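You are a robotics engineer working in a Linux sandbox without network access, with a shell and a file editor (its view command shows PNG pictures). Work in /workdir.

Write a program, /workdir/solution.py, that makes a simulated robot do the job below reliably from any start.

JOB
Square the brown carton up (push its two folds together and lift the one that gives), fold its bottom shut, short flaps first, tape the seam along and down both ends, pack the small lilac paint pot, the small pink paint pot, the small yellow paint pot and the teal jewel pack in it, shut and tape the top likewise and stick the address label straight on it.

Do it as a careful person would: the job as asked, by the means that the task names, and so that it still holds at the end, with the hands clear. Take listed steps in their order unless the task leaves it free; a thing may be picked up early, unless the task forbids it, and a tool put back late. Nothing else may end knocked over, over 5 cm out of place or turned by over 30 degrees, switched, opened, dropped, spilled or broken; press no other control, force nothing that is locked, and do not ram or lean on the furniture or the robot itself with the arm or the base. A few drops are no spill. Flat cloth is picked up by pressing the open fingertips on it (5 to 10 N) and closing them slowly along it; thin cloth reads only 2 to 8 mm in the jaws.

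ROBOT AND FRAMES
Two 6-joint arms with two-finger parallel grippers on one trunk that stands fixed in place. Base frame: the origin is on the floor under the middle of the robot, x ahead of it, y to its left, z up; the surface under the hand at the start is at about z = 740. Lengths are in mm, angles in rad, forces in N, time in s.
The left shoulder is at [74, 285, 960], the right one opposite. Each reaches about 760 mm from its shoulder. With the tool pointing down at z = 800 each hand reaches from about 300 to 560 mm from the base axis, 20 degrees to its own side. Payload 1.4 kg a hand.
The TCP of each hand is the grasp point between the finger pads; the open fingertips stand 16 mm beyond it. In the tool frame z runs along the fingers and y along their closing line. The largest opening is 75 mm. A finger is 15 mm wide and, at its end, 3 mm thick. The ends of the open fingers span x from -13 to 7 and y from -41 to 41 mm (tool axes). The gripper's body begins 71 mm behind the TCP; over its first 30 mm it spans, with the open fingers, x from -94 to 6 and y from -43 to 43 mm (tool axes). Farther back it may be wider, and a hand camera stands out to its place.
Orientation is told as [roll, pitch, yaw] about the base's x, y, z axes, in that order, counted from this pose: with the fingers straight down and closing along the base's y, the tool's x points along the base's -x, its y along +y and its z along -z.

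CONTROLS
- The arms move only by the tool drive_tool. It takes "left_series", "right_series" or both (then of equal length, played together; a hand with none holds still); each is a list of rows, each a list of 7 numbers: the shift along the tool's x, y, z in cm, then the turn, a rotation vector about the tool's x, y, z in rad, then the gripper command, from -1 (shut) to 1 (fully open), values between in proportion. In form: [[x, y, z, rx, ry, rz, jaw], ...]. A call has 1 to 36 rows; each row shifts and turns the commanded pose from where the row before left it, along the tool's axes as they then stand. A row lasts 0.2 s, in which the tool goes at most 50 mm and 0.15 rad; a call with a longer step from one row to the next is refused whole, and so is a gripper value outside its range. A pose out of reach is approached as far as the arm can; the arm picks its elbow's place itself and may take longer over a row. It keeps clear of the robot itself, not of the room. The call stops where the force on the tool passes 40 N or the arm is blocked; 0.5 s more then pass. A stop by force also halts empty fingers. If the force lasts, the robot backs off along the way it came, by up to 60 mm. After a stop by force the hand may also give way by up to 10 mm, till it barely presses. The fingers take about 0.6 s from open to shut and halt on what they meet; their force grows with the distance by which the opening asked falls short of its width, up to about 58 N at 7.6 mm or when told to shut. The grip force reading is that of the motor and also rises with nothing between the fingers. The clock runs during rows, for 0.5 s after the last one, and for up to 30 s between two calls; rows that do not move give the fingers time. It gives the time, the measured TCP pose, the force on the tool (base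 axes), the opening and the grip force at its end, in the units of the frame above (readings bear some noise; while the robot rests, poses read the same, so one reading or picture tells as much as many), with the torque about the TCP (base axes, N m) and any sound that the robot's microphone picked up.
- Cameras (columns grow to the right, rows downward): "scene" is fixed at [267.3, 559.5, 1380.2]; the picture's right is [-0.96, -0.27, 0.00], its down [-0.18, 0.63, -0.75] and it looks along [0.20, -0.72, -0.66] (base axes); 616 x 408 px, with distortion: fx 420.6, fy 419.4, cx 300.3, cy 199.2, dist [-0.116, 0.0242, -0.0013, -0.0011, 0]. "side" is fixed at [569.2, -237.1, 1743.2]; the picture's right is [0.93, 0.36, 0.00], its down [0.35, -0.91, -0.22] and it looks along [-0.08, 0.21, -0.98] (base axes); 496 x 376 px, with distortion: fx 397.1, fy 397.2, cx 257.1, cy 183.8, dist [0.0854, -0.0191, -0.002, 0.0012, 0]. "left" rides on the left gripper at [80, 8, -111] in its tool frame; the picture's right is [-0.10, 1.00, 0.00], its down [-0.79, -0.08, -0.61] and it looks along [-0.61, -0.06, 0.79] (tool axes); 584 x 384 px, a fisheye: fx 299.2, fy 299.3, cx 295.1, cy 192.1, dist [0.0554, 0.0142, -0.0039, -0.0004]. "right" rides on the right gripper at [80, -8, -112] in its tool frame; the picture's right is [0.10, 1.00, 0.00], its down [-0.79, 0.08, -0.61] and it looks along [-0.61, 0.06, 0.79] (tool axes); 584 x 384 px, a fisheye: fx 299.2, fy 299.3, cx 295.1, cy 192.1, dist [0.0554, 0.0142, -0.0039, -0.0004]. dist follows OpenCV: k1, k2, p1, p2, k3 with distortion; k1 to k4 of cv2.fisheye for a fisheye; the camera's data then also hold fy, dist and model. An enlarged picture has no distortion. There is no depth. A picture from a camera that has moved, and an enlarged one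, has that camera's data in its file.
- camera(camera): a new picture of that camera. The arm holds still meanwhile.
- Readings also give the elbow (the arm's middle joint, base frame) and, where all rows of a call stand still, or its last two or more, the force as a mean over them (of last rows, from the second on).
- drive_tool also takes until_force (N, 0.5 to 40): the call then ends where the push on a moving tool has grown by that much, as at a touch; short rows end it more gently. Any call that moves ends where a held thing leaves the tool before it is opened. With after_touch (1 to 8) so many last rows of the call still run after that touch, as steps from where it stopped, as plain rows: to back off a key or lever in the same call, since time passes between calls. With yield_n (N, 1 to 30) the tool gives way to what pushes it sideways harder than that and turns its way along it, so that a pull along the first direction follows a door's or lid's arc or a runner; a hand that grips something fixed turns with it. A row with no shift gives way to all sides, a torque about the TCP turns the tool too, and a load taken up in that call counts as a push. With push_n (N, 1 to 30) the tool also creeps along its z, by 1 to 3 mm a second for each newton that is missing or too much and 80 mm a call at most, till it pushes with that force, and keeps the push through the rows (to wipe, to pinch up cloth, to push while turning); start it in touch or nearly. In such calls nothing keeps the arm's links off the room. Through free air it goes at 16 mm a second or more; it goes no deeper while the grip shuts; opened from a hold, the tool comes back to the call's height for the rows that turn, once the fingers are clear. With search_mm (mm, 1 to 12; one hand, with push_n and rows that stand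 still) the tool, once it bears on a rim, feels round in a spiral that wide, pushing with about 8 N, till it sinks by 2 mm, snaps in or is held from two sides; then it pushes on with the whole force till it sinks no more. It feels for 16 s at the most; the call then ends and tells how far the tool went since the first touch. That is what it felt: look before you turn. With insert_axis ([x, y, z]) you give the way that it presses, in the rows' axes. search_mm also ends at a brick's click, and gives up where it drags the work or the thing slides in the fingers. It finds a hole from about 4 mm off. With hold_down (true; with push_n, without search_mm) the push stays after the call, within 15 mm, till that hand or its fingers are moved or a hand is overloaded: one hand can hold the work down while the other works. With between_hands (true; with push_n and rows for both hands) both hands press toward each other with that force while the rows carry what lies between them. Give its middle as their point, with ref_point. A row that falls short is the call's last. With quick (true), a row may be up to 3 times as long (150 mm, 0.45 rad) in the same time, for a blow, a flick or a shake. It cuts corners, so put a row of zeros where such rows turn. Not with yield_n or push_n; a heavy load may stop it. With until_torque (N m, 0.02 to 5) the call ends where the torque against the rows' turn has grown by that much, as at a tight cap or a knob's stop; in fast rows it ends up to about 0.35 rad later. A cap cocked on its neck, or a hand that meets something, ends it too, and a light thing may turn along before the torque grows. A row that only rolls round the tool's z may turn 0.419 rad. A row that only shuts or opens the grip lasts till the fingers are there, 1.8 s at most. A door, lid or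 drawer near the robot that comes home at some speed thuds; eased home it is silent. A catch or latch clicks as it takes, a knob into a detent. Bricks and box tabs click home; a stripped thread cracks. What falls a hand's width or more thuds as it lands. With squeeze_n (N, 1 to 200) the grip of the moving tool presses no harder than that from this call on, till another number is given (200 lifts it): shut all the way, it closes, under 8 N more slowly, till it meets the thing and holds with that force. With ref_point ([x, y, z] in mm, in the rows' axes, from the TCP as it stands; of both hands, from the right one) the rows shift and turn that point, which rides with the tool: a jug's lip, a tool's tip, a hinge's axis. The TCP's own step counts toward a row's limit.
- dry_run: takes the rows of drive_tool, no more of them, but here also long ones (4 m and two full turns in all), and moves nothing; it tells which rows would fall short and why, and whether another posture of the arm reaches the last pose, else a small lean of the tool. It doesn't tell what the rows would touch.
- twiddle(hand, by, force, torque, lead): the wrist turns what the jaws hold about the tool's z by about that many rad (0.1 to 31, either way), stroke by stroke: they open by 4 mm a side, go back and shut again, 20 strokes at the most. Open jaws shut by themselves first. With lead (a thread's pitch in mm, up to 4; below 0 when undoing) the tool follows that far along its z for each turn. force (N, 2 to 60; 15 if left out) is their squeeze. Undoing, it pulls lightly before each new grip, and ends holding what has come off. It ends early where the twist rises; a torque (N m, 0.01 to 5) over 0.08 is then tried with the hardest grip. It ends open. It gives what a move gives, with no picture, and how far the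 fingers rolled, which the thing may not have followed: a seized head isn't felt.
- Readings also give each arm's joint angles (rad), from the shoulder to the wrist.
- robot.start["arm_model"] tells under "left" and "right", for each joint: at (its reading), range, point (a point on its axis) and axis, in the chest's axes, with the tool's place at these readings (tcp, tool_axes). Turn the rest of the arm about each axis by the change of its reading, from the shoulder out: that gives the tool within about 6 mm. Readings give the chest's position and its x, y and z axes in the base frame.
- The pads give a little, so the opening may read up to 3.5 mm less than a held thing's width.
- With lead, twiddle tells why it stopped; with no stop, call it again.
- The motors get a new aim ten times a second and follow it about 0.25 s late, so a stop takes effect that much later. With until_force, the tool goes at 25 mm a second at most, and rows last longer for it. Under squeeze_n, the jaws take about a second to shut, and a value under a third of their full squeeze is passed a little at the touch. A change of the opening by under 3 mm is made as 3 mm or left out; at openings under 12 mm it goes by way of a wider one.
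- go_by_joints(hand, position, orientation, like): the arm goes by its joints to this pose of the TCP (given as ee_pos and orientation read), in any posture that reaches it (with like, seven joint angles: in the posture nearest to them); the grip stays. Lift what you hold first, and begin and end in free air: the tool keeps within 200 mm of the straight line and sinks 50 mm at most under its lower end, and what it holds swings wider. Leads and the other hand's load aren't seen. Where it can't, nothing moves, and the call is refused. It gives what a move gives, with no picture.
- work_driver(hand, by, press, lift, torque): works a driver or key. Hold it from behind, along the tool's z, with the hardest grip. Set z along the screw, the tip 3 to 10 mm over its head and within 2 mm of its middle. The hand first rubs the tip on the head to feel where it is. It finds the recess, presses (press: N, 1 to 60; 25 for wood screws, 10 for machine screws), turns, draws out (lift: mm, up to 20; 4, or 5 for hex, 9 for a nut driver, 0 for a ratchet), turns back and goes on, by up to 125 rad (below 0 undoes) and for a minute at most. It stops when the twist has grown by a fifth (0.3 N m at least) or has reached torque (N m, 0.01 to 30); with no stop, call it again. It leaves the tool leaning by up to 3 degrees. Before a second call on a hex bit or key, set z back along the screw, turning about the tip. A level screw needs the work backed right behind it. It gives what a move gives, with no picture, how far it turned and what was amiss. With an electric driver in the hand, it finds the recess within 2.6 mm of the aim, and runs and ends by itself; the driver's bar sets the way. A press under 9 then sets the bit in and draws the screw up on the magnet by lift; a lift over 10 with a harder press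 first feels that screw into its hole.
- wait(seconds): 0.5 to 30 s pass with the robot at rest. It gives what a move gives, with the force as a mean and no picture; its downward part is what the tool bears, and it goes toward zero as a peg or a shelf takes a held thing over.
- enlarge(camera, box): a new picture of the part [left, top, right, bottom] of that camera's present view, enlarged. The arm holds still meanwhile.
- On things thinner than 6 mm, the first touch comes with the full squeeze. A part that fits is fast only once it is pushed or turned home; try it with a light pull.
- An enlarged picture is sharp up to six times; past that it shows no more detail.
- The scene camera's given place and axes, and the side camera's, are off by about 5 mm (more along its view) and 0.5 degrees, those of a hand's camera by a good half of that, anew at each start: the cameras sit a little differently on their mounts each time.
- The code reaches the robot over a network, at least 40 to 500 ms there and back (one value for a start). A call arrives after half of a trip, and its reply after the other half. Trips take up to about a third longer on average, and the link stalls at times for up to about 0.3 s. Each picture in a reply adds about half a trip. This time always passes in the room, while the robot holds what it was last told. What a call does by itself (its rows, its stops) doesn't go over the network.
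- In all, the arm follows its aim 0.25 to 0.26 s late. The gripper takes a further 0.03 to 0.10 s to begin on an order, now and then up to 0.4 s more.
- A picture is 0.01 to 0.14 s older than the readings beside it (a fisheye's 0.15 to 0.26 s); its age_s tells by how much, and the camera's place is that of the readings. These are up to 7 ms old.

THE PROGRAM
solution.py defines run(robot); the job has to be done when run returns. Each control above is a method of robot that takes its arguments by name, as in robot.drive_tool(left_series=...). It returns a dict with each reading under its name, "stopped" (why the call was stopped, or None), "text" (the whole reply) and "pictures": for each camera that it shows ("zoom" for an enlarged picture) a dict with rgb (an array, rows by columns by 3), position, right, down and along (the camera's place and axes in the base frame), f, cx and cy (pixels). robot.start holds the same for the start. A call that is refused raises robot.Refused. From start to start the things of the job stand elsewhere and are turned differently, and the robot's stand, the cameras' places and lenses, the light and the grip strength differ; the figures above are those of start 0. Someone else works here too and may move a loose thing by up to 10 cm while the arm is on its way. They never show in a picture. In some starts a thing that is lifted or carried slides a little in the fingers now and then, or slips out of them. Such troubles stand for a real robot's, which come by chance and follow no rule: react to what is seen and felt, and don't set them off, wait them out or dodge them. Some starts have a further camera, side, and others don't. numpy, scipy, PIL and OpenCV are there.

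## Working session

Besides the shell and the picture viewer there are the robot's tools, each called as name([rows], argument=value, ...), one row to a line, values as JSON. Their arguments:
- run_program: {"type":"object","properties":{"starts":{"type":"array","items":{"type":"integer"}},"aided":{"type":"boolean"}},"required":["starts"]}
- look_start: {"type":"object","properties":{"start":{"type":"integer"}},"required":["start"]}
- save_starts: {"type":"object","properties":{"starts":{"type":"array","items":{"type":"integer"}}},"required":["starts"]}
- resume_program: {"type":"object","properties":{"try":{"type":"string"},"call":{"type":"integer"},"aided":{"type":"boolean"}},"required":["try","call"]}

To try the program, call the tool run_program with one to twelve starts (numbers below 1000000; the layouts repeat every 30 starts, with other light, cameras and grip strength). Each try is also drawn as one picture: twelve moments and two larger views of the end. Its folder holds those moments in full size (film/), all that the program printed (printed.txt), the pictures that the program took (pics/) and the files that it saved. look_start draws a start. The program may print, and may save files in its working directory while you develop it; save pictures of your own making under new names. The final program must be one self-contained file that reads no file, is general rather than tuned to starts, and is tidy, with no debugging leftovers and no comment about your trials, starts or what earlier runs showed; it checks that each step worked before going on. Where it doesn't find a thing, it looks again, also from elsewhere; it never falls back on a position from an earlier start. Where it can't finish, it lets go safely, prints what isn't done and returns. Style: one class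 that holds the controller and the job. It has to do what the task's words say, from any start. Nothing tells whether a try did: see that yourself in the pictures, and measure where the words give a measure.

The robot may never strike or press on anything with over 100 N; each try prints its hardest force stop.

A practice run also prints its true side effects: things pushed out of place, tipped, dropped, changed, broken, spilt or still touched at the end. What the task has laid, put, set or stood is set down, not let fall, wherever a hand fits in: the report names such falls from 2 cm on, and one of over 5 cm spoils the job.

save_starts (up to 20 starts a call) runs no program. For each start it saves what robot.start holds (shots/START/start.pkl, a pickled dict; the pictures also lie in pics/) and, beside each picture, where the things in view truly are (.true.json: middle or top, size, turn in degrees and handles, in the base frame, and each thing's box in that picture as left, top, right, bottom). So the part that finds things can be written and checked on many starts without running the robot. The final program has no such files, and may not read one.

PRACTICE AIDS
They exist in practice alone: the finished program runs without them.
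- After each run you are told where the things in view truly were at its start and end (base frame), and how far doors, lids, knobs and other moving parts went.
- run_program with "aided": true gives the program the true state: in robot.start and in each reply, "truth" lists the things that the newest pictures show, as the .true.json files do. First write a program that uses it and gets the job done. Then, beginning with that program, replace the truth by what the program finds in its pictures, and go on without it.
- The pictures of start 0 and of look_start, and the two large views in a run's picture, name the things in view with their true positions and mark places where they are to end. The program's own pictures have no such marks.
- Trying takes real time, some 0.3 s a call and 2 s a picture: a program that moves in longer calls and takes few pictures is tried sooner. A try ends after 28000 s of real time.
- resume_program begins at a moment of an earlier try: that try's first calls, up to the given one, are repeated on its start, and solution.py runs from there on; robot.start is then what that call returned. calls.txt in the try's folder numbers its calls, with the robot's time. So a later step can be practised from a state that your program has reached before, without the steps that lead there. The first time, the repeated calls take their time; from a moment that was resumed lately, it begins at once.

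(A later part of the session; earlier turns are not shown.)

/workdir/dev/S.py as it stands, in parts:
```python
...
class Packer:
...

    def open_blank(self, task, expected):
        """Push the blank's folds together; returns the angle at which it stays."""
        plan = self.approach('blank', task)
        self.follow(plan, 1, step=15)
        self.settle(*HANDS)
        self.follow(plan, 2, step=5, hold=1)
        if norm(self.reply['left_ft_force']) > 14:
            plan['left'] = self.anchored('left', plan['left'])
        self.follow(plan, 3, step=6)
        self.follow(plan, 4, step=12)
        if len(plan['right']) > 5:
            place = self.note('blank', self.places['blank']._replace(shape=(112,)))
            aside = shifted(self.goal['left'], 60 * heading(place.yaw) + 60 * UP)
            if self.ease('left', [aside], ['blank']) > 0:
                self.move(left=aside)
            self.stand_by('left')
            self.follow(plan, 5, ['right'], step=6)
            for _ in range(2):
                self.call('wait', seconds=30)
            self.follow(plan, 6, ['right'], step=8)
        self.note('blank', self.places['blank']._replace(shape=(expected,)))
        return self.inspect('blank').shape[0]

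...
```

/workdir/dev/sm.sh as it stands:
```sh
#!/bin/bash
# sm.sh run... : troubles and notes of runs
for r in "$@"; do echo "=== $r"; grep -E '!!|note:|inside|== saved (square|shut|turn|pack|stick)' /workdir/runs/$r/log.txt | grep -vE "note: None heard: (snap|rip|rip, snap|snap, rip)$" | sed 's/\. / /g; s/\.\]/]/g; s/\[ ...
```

```bash
cd /workdir; W=200 dev/sm.sh 128_start184 128_start186 128_start171 128_start160 | cut -c1-260; for d in runs/128_start*; do echo "${d##*start}: $(sed -n '1,/== saved fold_shorts/p' $d/log.txt | sed -n '/> tip_up/,$p' | grep -E 'leg 2|> tip_up|> bring|> open_blank|> slide_blank|saw carton|!!|note:' | sed 's/^#[0-9]* *//; s/t[0-9]* >* //; s/  */ /g; s/saw carton (\(.*\)) \[917\. *\([0-9]*\)\..*/c\2/; s/open_blank /ob/; s/slide_blank.*/slide/; s/leg 2.*/p/; s/bring.*/bring/' | cut -c1-30 | tr '\n' ' ')"; done
```

```text
=== 128_start184
square up 261 t 535.0; shut bottom 462 t 919.0; turn over 492 t 974.6; 
 inside yellow [-28 -39 765] pink [-30 31 765] jewel [37 36 760] 0° lilac [24 -33 765]
pack goods 788 t 1424.9; shut top 979 t 1783.0; stick on 1030 t 1904.8; 
=== 128_start186
#122 note: 'stopped in row 8 (right hand): the held thing left the tool; the commanded pose is now the measured one' stopped in row 8 (right hand): the held thing left the tool; the commanded pose is 
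square up 229 t 441.0; 
!! tape pass failed: the tape does not stick all along
shut bottom 466 t 852.0; turn over 496 t 903.3; 
!! TROUBLE pack the goods Trouble('the right hand cannot get at the carton') [('pack', 2557), ('_put', 2890), ('put_in', 2519), ('lower_into', 2499), ('approach', 1454)]
 inside jewel [-35 -36 760] 2° lilac [-33 31 765] yellow [24 36 765] pink [29 -37 766]
pack goods 836 t 1355.3; shut top 1027 t 1677.0; stick on 1096 t 1812.0; 
=== 128_start171
square up 174 t 327.9; 
#303 note: 'stopped in row 1 (left hand): the force on the tool passed its limit at 40 N (the readings are from after the stop); the commanded pose is now the measured one' stopped in row 1 (left hand
shut bottom 413 t 698.2; turn over 443 t 745.8; 
 inside lilac [-28 -39 765] jewel [-36 37 760] -2° yellow [24 37 765] pink [26 -33 765]
pack goods 748 t 1132.3; shut top 928 t 1416.1; stick on 978 t 1522.3; 
=== 128_start160
square up 172 t 381.8; shut bottom 376 t 758.3; turn over 406 t 812.9; 
#482 note: 'stopped in row 6 (right hand): the held thing left the tool; the commanded pose is now the measured one' stopped in row 6 (right hand): the held thing left the tool; the commanded pose is 
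 inside yellow [-27 -34 765] pink [-21 39 764] lilac [35 41 766] jewel [35 -34 760] 1°
pack goods 683 t 1236.7; shut top 915 t 1671.6; stick on 966 t 1790.3; 
160: tip_up p c88 bring c87 p c94 c92 p c91 
161: tip_up p c92 bring c92 p c94 c93 p c93 
162: tip_up p c91 bring c90 p c92 c92 p c88 
164: tip_up p c88 bring c88 p c95 c95 p c93 
168: tip_up p c81 bring c81 p c81 bring c82 p !! TROUBLE shut and tape the b !! TROUBLE shut and tape the b !! TROUBLE shut and tape the b 
171: tip_up p p p c81 bring c80 p c82 bring c83 p c92 c95 p c92 
172: tip_up p c89 bring c88 p c89 c88 p c91 
177: tip_up p c81 bring c82 p c88 c89 p c92 
183: tip_up p c95 bring c96 p c96 c97 p c93 
184: tip_up p p p tip_up p c82 bring c82 p c86 c85 p c87 
186: tip_up p c89 bring c90 p c92 c93 p c93 
187: tip_up p c88 bring c88 p c87 c87 p c90 
```

```bash
cd /workdir; cmp solution.py v/final_121.py && echo same; ls src; wc -l src/*.py
```

```text
same
a_math.py
b_const.py
b_see.py
c_motion.py
d_calib.py
e_find.py
f_plan.py
g_goods.py
h_erect.py
i_fold.py
j_tape.py
k_pack.py
l_label.py
m_job.py
z_run.py
   274 src/a_math.py
    89 src/b_const.py
   317 src/b_see.py
   335 src/c_motion.py
   190 src/d_calib.py
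   145 src/e_find.py
   131 src/f_plan.py
   226 src/g_goods.py
   188 src/h_erect.py
   190 src/i_fold.py
   334 src/j_tape.py
   142 src/k_pack.py
    86 src/l_label.py
    63 src/m_job.py
     4 src/z_run.py
  2714 total
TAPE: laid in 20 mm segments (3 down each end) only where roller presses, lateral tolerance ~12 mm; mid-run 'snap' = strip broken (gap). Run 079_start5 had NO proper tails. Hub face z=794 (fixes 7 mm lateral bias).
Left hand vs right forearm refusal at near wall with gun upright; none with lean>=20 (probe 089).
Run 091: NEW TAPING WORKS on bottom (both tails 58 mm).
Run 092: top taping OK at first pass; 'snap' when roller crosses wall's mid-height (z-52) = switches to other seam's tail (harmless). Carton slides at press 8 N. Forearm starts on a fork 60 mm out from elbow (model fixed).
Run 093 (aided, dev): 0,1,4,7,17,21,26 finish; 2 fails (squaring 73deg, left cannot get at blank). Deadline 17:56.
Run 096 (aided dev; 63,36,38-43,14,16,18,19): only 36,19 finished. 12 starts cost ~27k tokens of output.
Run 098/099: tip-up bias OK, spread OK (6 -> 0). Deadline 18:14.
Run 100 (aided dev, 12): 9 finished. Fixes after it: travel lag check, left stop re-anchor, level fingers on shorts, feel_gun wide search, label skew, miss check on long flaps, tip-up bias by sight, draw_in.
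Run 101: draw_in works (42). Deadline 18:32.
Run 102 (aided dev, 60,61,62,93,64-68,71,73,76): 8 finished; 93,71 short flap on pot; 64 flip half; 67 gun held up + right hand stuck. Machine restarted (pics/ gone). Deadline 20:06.
```

```bash
cd /workdir; cat src/i_fold.py
```

```text
    # ------------------------------------------------------------ moving the carton and folding its flaps

    @staticmethod
    def pinches(out, ahead, askew=0):
        """Tool axes for a fingertip on a wall that faces out, or is that far askew, the handiest first. Its back edge would slip."""
        normals = vec(out, turn('z', askew) @ out)
        styles = itertools.product(range(-90, 91, 10), (0, 25, -25, 40, -40, 50, -50, 65, -65), range(-15, 91, 15))
        styles = sorted(styles, key=lambda style: abs(style[0]) + abs(style[1]) + abs(style[2] - 30))
        axes = (lean(ahead + swing, sideways, tilt) for swing, sideways, tilt in styles)
        return [R for R in axes if (normals @ R[:, 0]).max() < -.08 and beside(R, out)]

    def sliding(self, hand, end, out, R):
        """Where the open tube has begun to fold up, the fingertips bear toward the ends of its longer diagonal."""
        now = self.places['carton']
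        point = out * (113.5, 78.5, 0) + out[[1, 0, 2]] * (2, .7, 0) * np.clip(now.shape[1] - 91, 0, 15)
        way = touch(point + UP * min(now.shape[0] - 28, 840), R, -out, -4.5 * unit(point))
        ways, away = towed(way, now, end, .4 + .2 * len(self.packed)), turn('z', end.yaw - now.yaw) @ out
        return ([shifted(way, 45 * out + 15 * UP, force=STILL)], [shifted(way, 12 * out, force=STILL)], [way], ways,
                [shifted(ways[-1], gap * away, force=STILL) for gap in (0, 40)])

    def stage(self, station):
        """How far toward a place the carton can be slid with one pinch, and the task of doing so."""
        now, best, least = self.places['carton'], None, -15
        for share in vec(1, .8, .65, .5, .35, .2) * min(1, 60 / abs(station.yaw - now.yaw + 1e-6)):
            end = now._replace(at=now.at + (station.at - now.at) * share, yaw=now.yaw + (station.yaw - now.yaw) * share)
            yaw = (now.yaw + end.yaw) / 2
            for wall in sorted(range(-180, 181, 90), key=lambda wall: abs(wall + yaw - 90))[:2]:
                middle, askew = (now.at + end.at) / 2, np.clip(1.6 * (90 - now.shape[1]), -20, 10) * (wall % 180 == 0)
                task = {h: (self.sliding, [(end, out, R) for R in self.pinches(out, bearing(middle - BASE[h]) - yaw, askew)])
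                        for h in HANDS for out in [SIDE[h] * heading(wall)]}
                value = self.rehearse('carton', now, [task], GOODS, least + 3)[0]
                if value > least + 3:
                    best, least = (share, end, task), value
                if least > 6:
                    return best
        if best is None:
            raise Trouble('the hands cannot get at the carton')
        return best

    def bring(self, station):
        """Pinch the carton between a fingertip of each hand and slide it to its place, in stages if need be."""
        for _ in range(5):
            share, end, task = self.stage(station)
            self.clear_for('carton', task)
            plan = self.approach('carton', task)
            self.follow(plan, 1, step=15)
            self.settle(*HANDS, tries=1)
            self.follow(plan, 2, step=4, hold=2)
            self.follow(plan, 3, step=9, swing=.05, hold=2)
            self.follow(plan, 4, step=12)
            self.note('carton', end)
            self.locate('carton')
            if share == 1:
                return

    def usual(self, at, yaw):
        """A place for the carton, by default where both arms work, moved to the right where the tape gun has little room."""
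        at = WORK + self.inward[:2] if at is None else at
        return Place(vec(*at, 0) - vec(0, .35, 0) * max(145 - self.inset(vec(400, 300, 0)), 0), yaw)

    def set_up(self, yaw, swings, tasks, at=None, overhang=15, **options):
        """Have the carton stand where some tasks can be done."""
        feet = np.c_[lattice((overhang - 114, 114 - overhang), (overhang - 79, 79 - overhang)), np.zeros(4)]
        self.position('carton', self.bring, self.usual(at, yaw), swings, tasks, feet, **options)

    def expect(self, short=None, long=None):
        """Note the angle at which the short or the long flaps should now stand."""
        place = self.places['carton']
        flaps = [old if new is None else new for old, new in zip(place.shape[2:], (long, short) * 2)]
        self.note('carton', place._replace(shape=(*place.shape[:2], *flaps)))

    def read_flaps(self, *angles):
        """See at which of some angles each long flap stands."""
        views, place = self.pictures_of(self.middle('carton')), self.places['carton']
        starts = [place._replace(shape=(*place.shape[:2], right, 90, left, 90)) for right in angles for left in angles]
        self.note('carton', max((fit(views, standing_carton, start, (6, *KINDS['carton'].spread)) for start in starts),
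                                key=lambda place: place.match))

    def tucking(self, hand, swing, level):
        """A fingertip takes a short flap over and on down, so that it springs back no higher than level.

        It starts out level: on its back edge it would slip, and let the tube fold up.
        """
        side, rim = SIDE[hand], self.places['carton'].shape[0]

        def push(angle, force=0, gap=0, tilt=level):
            out, on = hinged(vec(-side, 0, 0), angle)
            R = aim(90 + 90 * side + swing * np.interp(angle, (20, 70), (1, .3)),
                    np.interp(angle, (0, 18, 35, 60, 90, 120, 150), (tilt, tilt - 11, tilt - 29, 56, 50, 32, 15)))
            return touch(vec(111.8 * side, 0, rim - 4) + 60 * out - (2 + gap) * on, R, on, force * on)

        return ([shifted(push(0, gap=40), 15 * UP)], [push(0, gap=10)], [push(0, 2), push(18, 4), push(35, 5)],
                [push(a, 5) for a in (55, 75, 90, 105, 120, 135, 150)],
                [push(a) for a in (135, 120, 105, 90, 60)] + [shifted(push(0, gap=25, tilt=50), 30 * UP)])

    def lag(self, plan, leg):
        """How far a hand has stayed behind at the end of a leg, in the direction in which it pushes."""
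        return max((legs[leg][-1].p - self.pose(h)[0]) @ unit(legs[leg][-1].force) for h, legs in plan.items())

    def fold_shorts(self):
        """Fold both short flaps in together; long flaps that lean into their way are first drawn apart.

        A flap that meets the goods before it is right down is held there till its crease has set.
        """
        task = {h: (self.tucking, [(swing * SIDE[h], level) for level in (96, 91) for swing in (12, 18, 24)]) for h in HANDS}
        blocked = False
        for _ in range(4):
            if blocked or max(self.places['carton'].shape[2::2]) > 4.5:
                self.spread()
            self.set_up(90, (0, -5, 5, -10, 10, 15), [task])
            plan = self.approach('carton', task)
            self.follow(plan, 1, step=15)
            self.settle(*HANDS, tries=1)
            blocked = self.follow(plan, 2, step=8, hold=2) or self.lag(plan, 2) > 15
            if blocked:
                self.move(**{h: legs[1] + legs[0] for h, legs in plan.items()}, step=12)
                self.inspect('carton')
                continue
            folded = not self.follow(plan, 3, step=8, hold=10) and self.lag(plan, 3) < 22
            if folded and self.lag(plan, 3) > 8:
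                self.call('wait', seconds=30)
            self.follow(plan, 4, step=14)
            self.expect(short=90)
            self.locate('carton')
            if folded:
                return
        raise Trouble('the short flaps do not go down')

    def edging(self, hand, angles, azimuth, tilt):
        """Level fingers bear on a long flap's edge and draw it through some angles."""
        side, shape = SIDE[hand], self.places['carton'].shape
        rim, now = shape[0], np.clip(shape[3 + side], 0, 50)

        def edge(angle):
            out, on = hinged(vec(0, -side, 0), angle)
            R = aim(azimuth, np.interp(angle, (68, 90), (tilt, 78)))
            point = vec(15 * side, 77 * side, rim) + FLAP * out - on * np.interp(angle, (0, 30), (0, 1.7))
            draw = 7.5 * np.clip((angle - now) / (8 + .6 * now), -.5, 1)
            return Way(point - R @ vec(7, 0, 3), R, 0, on * draw - out * np.interp(angle, (0, 20, 70), (11, 9, 0)))

        first, last, clear = edge(now), edge(angles[-1]), np.interp(angles[-1], (0, 90), (35, 75))
        return ([shifted(first, 48 * UP, force=STILL)], [shifted(first, 9 * UP, force=STILL)], [first],
                [edge(max(angle, now) if angle > 0 else angle) for angle in angles],
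                [shifted(last, shift, force=STILL) for shift in (20 * UP, clear * UP, vec(0, 70 * side, clear + 20))])

    def drawing(self, *angles):
        return {h: (self.edging, [(angles, azimuth, tilt) for tilt in (92, 86) for azimuth in azimuths])
                for h, azimuths in zip(HANDS, ((-90, -78, -102, -66), (66, 59, 53)))}

    def draw_longs(self, task):
        """Draw both long flaps together; returns by how much each hand has stayed too high.

        A hand that sinks past its flap's edge comes up again and reaches farther in.
        """
        plan, across = self.approach('carton', task), heading(self.places['carton'].yaw + 90)
        for last in (False, False, True):
            self.follow(plan, 1, step=15, hold=1)
            self.settle(*HANDS)
            self.follow(plan, 2, hold=1)
            missed = [h for h in HANDS if self.pose(h)[0][2] < self.goal[h].p[2] - 18]
            if last or not missed:
                break
            self.move(**{h: [shifted(legs[1][0], 8 * SIDE[h] * across * (h in missed)), legs[0][0]] for h, legs in plan.items()}, step=12)
            for h in missed:
                plan[h] = [[shifted(way, -8 * SIDE[h] * across) for way in leg] for leg in plan[h]]
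        self.follow(plan, 3, step=6, hold=10)
        above = vec([self.pose(h)[0][2] - plan[h][3][-1].p[2] for h in HANDS])
        self.follow(plan, 4, step=14)
        return above

    def spread(self):
        task = self.drawing(-5, -10, -14)
        self.set_up(28, range(-12, 19, 6), [task])
        self.draw_longs(task)
        self.expect(long=-5)
        self.inspect('carton')

    def fold_longs(self, later, sweep):
        """Crease both long flaps shut together; they spring back about half way."""
        task = self.drawing(8, 16, 26, 38, 50, 62, 76, 90)
        for _ in range(3):
            self.set_up(28, range(-12, 19, 6), [task, *later], sweep=sweep)
            above = self.draw_longs(task)
            if -9 < above.min() and above.max() < 27:
                self.expect(long=47)
                return self.inspect('carton')
            self.read_flaps(47, 5)
            self.inspect('carton')
        raise Trouble('the long flaps do not fold')
```

```bash
cd /workdir; cat src/e_find.py
```

```text
    # ------------------------------------------------------------ keeping track of things

    def inset(self, points):
        """How far points lie inside the table's near and side edges."""
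        own = (points - self.table.at) @ turn('z', self.table.yaw)
        return np.minimum(own[..., 0], np.minimum(own[..., 1], self.table.shape[0] - own[..., 1]))

    def note(self, name, place):
        self.places[name], self.things[name] = place, blocks_of(name, place)
        return place

    def forget(self, name):
        self.things.pop(name, None)
        return self.places.pop(name)

    def search(self, views, name, allowed=True):
        """Find a thing anywhere on the table; once it has been handled, the tape gun may lie any way round and jut out."""
        kind, yaws, margin = KINDS[name], KINDS[name].yaws, 10
        if name == 'tape gun' and self.gun_home:
            yaws, margin = range(-120, 240, 4), -220
        for guess in scout(views, kind.marks, yaws, (self.inset(MAP) > margin) & allowed):
            if guess.match > .05:
                place = fit(views, kind.model, guess._replace(shape=(2,) * (name == 'blank')), (5, *kind.spread))
                if place.match > kind.least - .05 and place.doubt[:2].max() < 4:
                    return place
        return None

    def map_table(self, shots):
        """Find the table and everything on it, and level the calibration by them."""
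        shots, found = [self.tinted(shot) for shot in shots], {}
        small = ('tape gun', 'label', *GOODS)
        for names, reaches in ((small[:1], (20, 14, 10, 7, 5, 4)), (small, (8, 6, 4, 3, 3)), ((*small, 'blank', 'card'), ())):
            views = [self.place(shot) for shot in shots]
            self.table = table_frame(views)
            found.update((name, place) for name in names if name not in found
                         for place in [self.search(views, name)] if place)
            self.level(shots, found, reaches)
        for name, place in found.items():
            self.note(name, fit(views, KINDS[name].model, place, (2, *KINDS[name].spread)))
        corner, axes, width = self.table.at, turn('z', self.table.yaw), self.table.shape[0]
        self.things['room'] = [block(corner, axes, (-900, -500, 0), (1500, 2, 2000))]
        beside = ((MAP - corner) @ axes)[(votes(views, 'teal', TABLE + 20) > .3) & (self.inset(MAP) < 0)]
        beside = beside[(beside[:, 0] > 0) & (beside[:, 1] > width)]
        if len(beside) > 100:
            low, high = np.percentile(beside, (1, 99), 0)
            self.things['room'].append(block(corner, axes, (*low[:2] - 10, 0), (*high[:2] + 10, TABLE + 45)))
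        for h in HANDS:
            self.goal[h] = Way(*self.pose(h), *self.goal[h][2:])

    def pictures_of(self, point):
        """Views from the fixed cameras, and from the hand cameras that face a point."""
        names = list(self.fixed)
        for h in HANDS:
            (p, R), (offset, axes) = self.pose(h), self.mount[h]
            if unit(point - p - R @ offset) @ R @ axes[:, 2] > .55:
                names.append(h)
        return [self.look(name) for name in names]

    def watch(self, hand, point, distance, aside=0):
        """Take a hand to where its camera has a clear view of a point."""
        offset, axes = self.mount[hand]
        ahead = bearing(point - BASE[hand]) + aside
        for share, tilt, swing in itertools.product((1, .8, 1.25, 1.6), (25, 10, 40, 55, 0), (0, 20, -20, 40, -40)):
            R = aim(ahead - SIDE[hand] * swing, tilt)
            way = Way(point - R @ (axes @ unit((0, -.3, 1)) * distance * share + offset), R, OPEN, STILL)
            if self.ease(hand, [way], floor=25) > 25:
                with contextlib.suppress(Trouble):
                    return self.travel(hold=4, **{hand: way})
                break
        return self.travel(hold=4, **{hand: self.park[hand]})

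    def middle(self, name):
        blocks = self.things[name]
        return np.mean([b.centre for b in blocks], 0)

    def track(self, views, name):
        """A thing's place in some views: where it was last, or else near there. None if it is not made out."""
        def best(starts, spread):
            return max((fit(views, kind.model, start, spread) for start in starts), key=lambda place: place.match)

        kind, last = KINDS[name], self.places[name]
        found = [best([last], (6, *kind.spread))]
        if name == 'blank' and found[0].match < .75:
            found.append(best([last._replace(shape=(opening,)) for opening in (2, 12, 25, 40, 55, 70, 85)], (14, 6, 6)))
        if max(place.match for place in found) < (.72 if kind.marks else .62):
            near = norm(MAP - last.at) < (450 if name == 'tape gun' else 280)
            if name == 'blank' or not kind.marks:
                lump = [('brown', TABLE + 12 + (self.middle(name)[2] - TABLE) * .8, np.vstack([ring(35), ring(75)]))]
                peak = (next(scout(views, lump, [0], (self.inset(MAP) > 0) & near)).at - self.middle(name))[:2]
                for shape in [last.shape] + [place.shape for place in found[1:] if abs(place.shape[0] - last.shape[0]) > 10]:
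                    starts = [nudged(last._replace(shape=shape), np.r_[xy, yaw, np.zeros(len(shape))])
                              for yaw in (0, -20, 20, -40, 40) for xy in np.vstack([(0, 0), peak, peak + ring(45, count=6)])]
                    found.append(best([best(starts, np.r_[30, 15, np.minimum(kind.spread[1:], 2)])], (6, *kind.spread)))
            if kind.marks:
                found += filter(None, [self.search(views, name, near)])
        place = max(found, key=lambda place: place.match)
        if norm(place.at - last.at) > 6:
            place = best([place], (6, *kind.spread))
        return place if place.match > kind.least and place.doubt[:2].max() < 2.2 else None

    def locate(self, name, hands=HANDS):
        """Measure a thing's place anew; where that fails, some hands go to look from elsewhere."""
        for aside in (0, 35, -35, None):
            place = self.track(self.pictures_of(self.middle(name)), name)
            if place:
                return self.note(name, place)
            if aside is not None:
                for h in hands:
                    self.watch(h, self.middle(name), 400, aside)
        raise Trouble(f'the {name} is not to be seen')

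    def inspect(self, name, hands=HANDS):
        """Step back and measure a thing's place."""
        for h in hands:
            self.watch(h, self.middle(name), 400)
        return self.locate(name, hands)

    def tell_apart(self, states):
        """Of some places, each under the name of its kind, keep the one that the pictures bear out; returns that name."""
        for name, place in states.items():
            self.note(name, place)
        middle = np.mean([self.middle(name) for name in states], 0)
        for aside in (0, 35, -35):
            for h in HANDS:
                self.watch(h, middle, 400, aside)
            views = self.pictures_of(middle)
            found = {name: place for name in states for place in [self.track(views, name)] if place}
            if found:
                for name in states:
                    self.forget(name)
                name = max(found, key=lambda name: found[name].match)
                self.note(name, found[name])
                return name
        raise Trouble('the carton is not to be seen')

    def seek(self, name):
        """Look all over the table for a thing that has not been seen."""
        for x, y in ((200, 150), (400, 150), (120, 330), (300, 380), (150, 750), (400, 750)):
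            point = self.table.at + turn('z', self.table.yaw) @ vec(x, y, TABLE)
            self.watch('right' if y < 500 else 'left', point, 330)
            place = self.search(self.pictures_of(point), name)
            if place:
                return self.note(name, place)
        raise Trouble(f'the {name} is nowhere to be seen')
```

```bash
cd /workdir; cat src/h_erect.py; cat src/m_job.py; diff v/src_121/i_fold.py src/i_fold.py
```

```text
    # ------------------------------------------------------------ from the flat blank to a standing carton

    def slide_blank(self, station):
        """Press a fingertip of each hand on the blank, the right one folding it flat if need be, and draw it to its place.

        Where one of them presses much harder than the other, it would pin the blank, so they are evened out.
        """
        def sliding(hand, x, azimuth, tilt):
            way = touch((x, 15, 750), aim(azimuth, tilt), -UP)
            ways = towed(way._replace(force=-4 * UP), self.places['blank'], station, 2.5)
            rises = [self.far_fold(a)[0] - self.far_fold(2)[0] for a in np.arange(self.places['blank'].shape[0], 12, -12)]
            down = [shifted(way, rise, force=-4 * UP) if hand == 'right' else shifted(way, rise + 20 * UP) for rise in rises]
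            top = (down + [way])[0]._replace(force=STILL)
            return ([shifted(top, 60 * UP)], [shifted(top, 14 * UP)], down + [way._replace(force=-4 * UP)], ways,
                    [shifted(ways[-1], 10 * UP, force=STILL), shifted(ways[-1], 60 * UP, force=STILL)])

        place, task = self.places['blank'], {}
        for h, xs in zip(HANDS, ((60, 20), (-190, -150))):
            ahead = bearing((place.at + station.at) / 2 - BASE[h]) - (place.yaw + station.yaw) / 2 + 15 * SIDE[h]
            task[h] = sliding, [(x, ahead + d, tilt) for tilt in (15, 30, 45, 58) for x in xs for d in (0, -25, 25)]
        plan = self.approach('blank', task)
        self.follow(plan, 1, hold=1)
        self.follow(plan, 2, step=6, hold=1)
        uneven = self.reply['left_ft_force'][2] - self.reply['right_ft_force'][2]
        relief = np.clip(uneven - np.clip(uneven, -5, 5), -6, 6) / 2
        for h in HANDS:
            plan[h][3] = [way._replace(force=way.force + SIDE[h] * relief * UP) for way in plan[h][3]]
        self.follow(plan, 3, step=10, swing=.05, hold=1)
        self.follow(plan, 4, step=15)
        self.note('blank', station._replace(shape=(2,)))
        self.inspect('blank')

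    @staticmethod
    def far_fold(opening):
        """The fold that rises as the blank opens, and the push toward the other fold that keeps it rising."""
        fold = vec(SLACK - LENGTH / 2, 0, TABLE + BOARD) + WIDTH * heading(180 - opening)[[0, 2, 1]]
        return fold, unit(vec(SLACK + LENGTH / 2, 0, TABLE) - fold) * np.interp(opening, (8, 15, 25, 35, 50, 108), (22, 18, 13, 9, 6.5, 5))

    def stopping(self, openings, azimuth, tilt):
        """The left fingertip, leaning away on the table, stops the lower layer at the near fold."""
        def stop(opening, push):
            R = lean(azimuth, -np.interp(opening, (50, 108), (32, 50)), tilt)
            return touch((SLACK + LENGTH / 2 + 5, 0, TABLE + 1.5), R, -UP, (-push, 0, -2 - .07 * push))

        way, last = (stop(a, 0)._replace(force=STILL) for a in (2, openings[-1]))
        return ([shifted(way, vec(8, 0, 60))], [shifted(way, vec(1, 0, 14))], [stop(2, 0), stop(2, 0), stop(2, 4)],
                [stop(a, self.far_fold(a)[1][0]) for a in openings],
                [last, shifted(last, vec(12, 0, 20)), shifted(last, vec(50, 0, 65))])

    def breaking(self, hand, azimuth, tilt):
        """The shut right fingers overhang the far fold, lift it and push till the layers part."""
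        def wedge(opening, push):
            R = lean(azimuth, -6 - .1 * opening, tilt)
            return Way(self.far_fold(opening)[0] + BOARD * UP - R @ vec(1.5, 5.5, 4), R, 0, vec(push))

        rising = (9, 10, 15, 25, 35, 50, 65)
        if hand == 'left':
            legs = self.stopping((2, *rising), azimuth, tilt)
            first = legs[3][0]
            legs[3][:2] = [first._replace(force=first.force * share) for share in (.4, self.effort)]
            legs[4][:0] = [legs[3][-1]._replace(force=legs[3][-1].force * share) for share in (.7, .5)]
            return legs
        way = wedge(2, STILL)
        return ([shifted(way, vec(-22, 0, 60))], [shifted(way, vec(-20, 0, 14))],
                [shifted(way, vec(-18, 0, 1)), wedge(2, (1, 0, -1)), wedge(2, (5, 0, -1))],
                [wedge(9, self.far_fold(9)[1] * .4)] + [wedge(a, self.far_fold(a)[1] * (self.effort if a == 9 else 1)) for a in rising],
                [wedge(48, (2, 0, -1)), wedge(36, STILL), shifted(wedge(30, STILL), vec(-20, 0, 15)), shifted(wedge(30, STILL), vec(-30, 0, 60))])

    def squaring(self, hand, azimuth, tilt):
        """The open right fingers straddle the far fold and take it over, beyond square."""
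        R, now = lean(azimuth, 22, tilt), self.places['blank'].shape[0]

        def cradle(opening, force=STILL):
            fold = self.far_fold(opening)[0] + BOARD * UP
            return touch(fold + vec(-BOARD + 19 / math.tan(deg(max(opening, 90))), 0, -19) + 25 * R[:, 1], R, -UP, force, 50)

        now = now if now > 12 else 25
        openings = np.linspace(now + 6, 108, 7)
        if hand == 'left':
            return self.stopping(openings, azimuth, tilt)
        way, square = cradle(now), cradle(90)
        return ([shifted(way, vec(-24, 0, 60))], [shifted(way, vec(-22, 0, 20))],
                [shifted(way, vec(-20, 0, 3)), cradle(now, (1, 0, -1)), cradle(now, (4, 0, -1))],
                [cradle(a, self.far_fold(a)[1] - 2 * UP) for a in openings], [cradle(108, (1, 0, -11))] * 3,
                [cradle(a, (1.5, 0, -push)) for a, push in ((118, 10), (126, 9), (131, 8))],
                [cradle(a, (0, 0, -2)) for a in (122, 108, 95)] + [shifted(square, vec(x, 0, z)) for x, z in ((-10, 6), (-45, 12), (-75, 50))])

    def open_blank(self, task, expected):
        """Push the blank's folds together; returns the angle at which it stays."""
        plan = self.approach('blank', task)
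        self.follow(plan, 1, step=15)
        self.settle(*HANDS)
        self.follow(plan, 2, step=5, hold=1)
        if norm(self.reply['left_ft_force']) > 14:
            plan['left'] = self.anchored('left', plan['left'])
        self.follow(plan, 3, step=6)
        self.follow(plan, 4, step=12)
        if len(plan['right']) > 5:
            place = self.note('blank', self.places['blank']._replace(shape=(112,)))
            aside = shifted(self.goal['left'], 60 * heading(place.yaw) + 60 * UP)
            if self.ease('left', [aside], ['blank']) > 0:
                self.move(left=aside)
            self.stand_by('left')
            self.follow(plan, 5, ['right'], step=6)
            for _ in range(2):
                self.call('wait', seconds=30)
            self.follow(plan, 6, ['right'], step=8)
        self.note('blank', self.places['blank']._replace(shape=(expected,)))
        return self.inspect('blank').shape[0]

    def tipping(self, hand, azimuth, tilt):
        """Pinched near its bottom flaps and lifted, the tube swings down onto its top flaps."""
        side, opening = SIDE[hand], max(self.places['blank'].shape[0], 80)
        R, inward = lean(azimuth, -42 * side, tilt), vec(-side, 0, 0)

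        def pinch(y, z, gap=0, force=min(4.3 + .35 * self.slips, 5)):
            return touch((side * (113.5 + gap) - 25 / math.tan(deg(opening)), y, z), R, inward, force * inward)

        rising = (37, 800), (37, 840), (37, 880), (37, 900), (15, 903), (-10, 904), (-35, 901)
        overhang = max(-side * 120 / math.tan(deg(opening)), 0)
        return ([pinch(37, 860, 55 + overhang, 0)], [pinch(37, 772, 22, 0), pinch(37, 768, 12, 0)], [pinch(37, 768)],
                [pinch(*point) for point in rising], [pinch(-35, 901, 0, 0), pinch(-35, 905, 45, 0)])

    def tip_up(self, task):
        """Stand the tube up; False if it is still lying.

        The arm that reaches farther sags as it pinches, and uneven fingertips shear the tube. So they are set anew
        till they hold it just beyond square; the right one lifts a little higher, against its bent to fold up again.
        """
        plan = self.approach('blank', task)
        lying = self.places['blank']
        uneven = np.clip(.3 * (lying.yaw - bearing(lying.at) - 90), -4, 8)
        for most in (10, 8, 7, 4, 0):
            for h, share in zip(HANDS, (-.3, .7)):
                plan[h] = [[shifted(way, share * uneven * UP) for way in leg] for leg in plan[h]]
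            self.follow(plan, 1, step=15)
            self.settle(*HANDS)
            self.follow(plan, 2, step=4, hold=4)
            views = self.pictures_of(self.middle('blank'))
            fits = (fit(views, lying_carton, lying._replace(shape=(opening,)), (14, 6, 6)) for opening in (80, 92, 105))
            lack = 94 - max(fits, key=lambda place: place.match).shape[0]
            if not most or -5 < lack < 3:
                break
            self.follow(plan, 1, step=8)
            uneven = np.clip(1.2 * lack, -min(most, 7), most)
        higher = np.clip(7 + .8 * lack + (0, -4, 4)[self.slips % 3], -5, 12)
        plan['right'][3] = [shifted(way, UP * np.interp(way.p[2], (832, 912), (higher, 0))) for way in plan['right'][3]]
        self.follow(plan, 3, step=9, hold=2)
        self.follow(plan, 4, step=12)
        standing = Place(lying.at + turn('z', lying.yaw) @ vec(-2, -85, 0), lying.yaw, (RIM['bottom'], 180 - lying.shape[0], 0, 0, 0, 0))
        return self.tell_apart({'blank': lying, 'carton': standing}) == 'carton'

    def erect(self):
        """Square the blank up and stand it on its top flaps."""
        def gripping(hand, azimuth, tilt):
            R, out = lean(azimuth, -42 * SIDE[hand], tilt), vec(SIDE[hand], 0, 0)
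            return out @ R[:, 0] < -.17 and beside(R, out)

        def crept(hand, *style):
            return [[shifted(way, vec(12 * (hand == 'left'), 0, 0)) for way in leg] for leg in self.squaring(hand, *style)]

        stops = [(-90 + d, tilt) for tilt in (5, 20, 30) for d in (0, -20, 20)]
        pinches = [(-90 + d, tilt) for tilt in (20, 30, 10, 0, 40, -10) for d in (0, -6, 6, -12, 12, -19, 19)]
        breaking = {'left': (self.breaking, stops), 'right': (self.breaking, [(-90, tilt) for tilt in (12, 22, 32, 42)])}
        squaring = {'left': (self.squaring, stops), 'right': (self.squaring, [(-90, tilt) for tilt in (15, 25, 35, 45, 5)])}
        tipping = {h: (self.tipping, [style for style in pinches if gripping(h, *style)]) for h in HANDS}
        ideal = Place(vec(*WORK, 0) + self.inward + vec(0, 10 + 2 * self.table.yaw, 0), 95 + self.table.yaw / 2)
        feet = np.c_[np.vstack([lattice((-95, 95), (-105, 105)), [(-170, 0)]]), np.zeros(5)]
        tasks = [breaking, {h: (crept, styles) for h, (_, styles) in squaring.items()}, tipping]
        enough = 85
        for k in range(12):
            if 'carton' in self.places:
                return
            opening = self.places['blank'].shape[0]
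            to_do = [tipping] if opening > enough else [squaring, tipping]
            if opening < 13 or self.rehearse('blank', self.places['blank'], to_do)[0] < max(-4 * k, -14):
                self.position('blank', self.slide_blank, ideal, range(-24, 25, 8), tasks, feet, TIPPED)
                if k == 0:
                    self.gather()
            opening = self.places['blank'].shape[0]
            if opening > enough:
                self.slips, enough = self.slips + (not self.tip_up(tipping)), 85
            else:
                enough -= 4 * (opening >= 13)
                opened = self.open_blank(*((breaking, 25) if opening < 13 else (squaring, 85))) > 13
                self.effort = 1.1 if opened else min(self.effort + .15, 1.4)
        raise Trouble('the carton does not square up')

    # ------------------------------------------------------------ the whole job

    def prepare(self):
        """Calibrate the arms and cameras, and find everything."""
        if not self.places:
            self.begin()
            shots = self.survey()
            self.swing_to(**self.park)
            self.calibrate(shots)
            self.map_table(shots)
        for name in ('blank', 'tape gun', 'label', *GOODS):
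            if name not in self.places:
                self.seek(name)
        self.gun_home = self.places['tape gun']
        self.settle_in()

    def settle_in(self):
        """Where the table is set far to the left, the work moves in from its edge and the left hand packs."""
        self.inward = max(100 - self.inset(vec(*WORK, 0)), 0) * heading(self.table.yaw + 30)
        self.porter = 'right' if self.inset(vec(*PACKING['right'], 0)) > 0 else 'left'

    def withdraw(self):
        """Stop pressing, set down what the hands hold, and take them clear."""
        self.move(**dict.fromkeys(HANDS, Way(force=STILL)), hold=2)
        if self.load['left']:
            self.stand_by('right')
            self.lay_gun(self.gun_rest or self.gun_home)
        if self.held:
            self.set_down()
        for h in HANDS:
            self.stand_by(h)

    def work(self):
        """Do the steps in turn; after a setback, withdraw and take the step up again where it stands."""
        steps = {'find the things': self.prepare,
                 'square the carton up': self.erect,
                 'shut and tape the bottom': lambda: self.close('bottom', self.turning(), ROLLED),
                 'turn the carton over': self.flip,
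                 'pack the goods': self.pack,
                 'shut and tape the top': lambda: self.close('top', self.labelling()),
                 'stick the label on': self.stick_label,
                 'put the tape gun back': self.return_gun}
        undone = []
        for what, step in steps.items():
            if undone and (step != self.return_gun or self.gun_rest is None) or not self.persist(what, step):
                undone.append(what)
        if not self.held and not self.load[self.porter]:
            self.cargo[self.porter] = None
        self.persist('take the hands clear', self.withdraw)
        print('Not done: ' + ', '.join(undone) if undone else 'The parcel is packed, taped and labelled.')

    def persist(self, what, step, tries=3):
        for _ in range(tries):
            try:
                if self.upset:
                    self.withdraw()
                self.upset = False
                step()
                return True
            except Exception as trouble:
                print(f'Trying to {what}: {trouble}')
                self.upset = True
        return False
4,5c4,6
<     def pinches(out, ahead):
<         """Tool axes for a fingertip on a wall that faces out, the handiest first. Its back edge would slip."""
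---
>     def pinches(out, ahead, askew=0):
>         """Tool axes for a fingertip on a wall that faces out, or is that far askew, the handiest first. Its back edge would slip."""
>         normals = vec(out, turn('z', askew) @ out)
8c9,10
<         return [R for swing, sideways, tilt in styles for R in [lean(ahead + swing, sideways, tilt)] if out @ R[:, 0] < -.08 and beside(R, out)]
---
>         axes = (lean(ahead + swing, sideways, tilt) for swing, sideways, tilt in styles)
>         return [R for R in axes if (normals @ R[:, 0]).max() < -.08 and beside(R, out)]
10a13
>         """Where the open tube has begun to fold up, the fingertips bear toward the ends of its longer diagonal."""
12c15,16
<         way = touch(out * (113.5, 78.5, 0) + UP * min(now.shape[0] - 28, 840), R, -out, -4.5 * out)
---
>         point = out * (113.5, 78.5, 0) + out[[1, 0, 2]] * (2, .7, 0) * np.clip(now.shape[1] - 91, 0, 15)
>         way = touch(point + UP * min(now.shape[0] - 28, 840), R, -out, -4.5 * unit(point))
24c28,29
<                 task = {h: (self.sliding, [(end, out, R) for R in self.pinches(out, bearing((now.at + end.at) / 2 - BASE[h]) - yaw)])
---
>                 middle, askew = (now.at + end.at) / 2, np.clip(1.6 * (90 - now.shape[1]), -20, 10) * (wall % 180 == 0)
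>                 task = {h: (self.sliding, [(end, out, R) for R in self.pinches(out, bearing(middle - BASE[h]) - yaw, askew)])
52c57,58
<         """A place for the carton, moved to the right where the table leaves the tape gun little room."""
---
>         """A place for the carton, by default where both arms work, moved to the right where the tape gun has little room."""
>         at = WORK + self.inward[:2] if at is None else at
55c61
<     def set_up(self, yaw, swings, tasks, at=WORK, overhang=15, sweep=0):
---
>     def set_up(self, yaw, swings, tasks, at=None, overhang=15, **options):
58c64
<         self.position('carton', self.bring, self.usual(at, yaw), swings, tasks, feet, sweep)
---
>         self.position('carton', self.bring, self.usual(at, yaw), swings, tasks, feet, **options)
```

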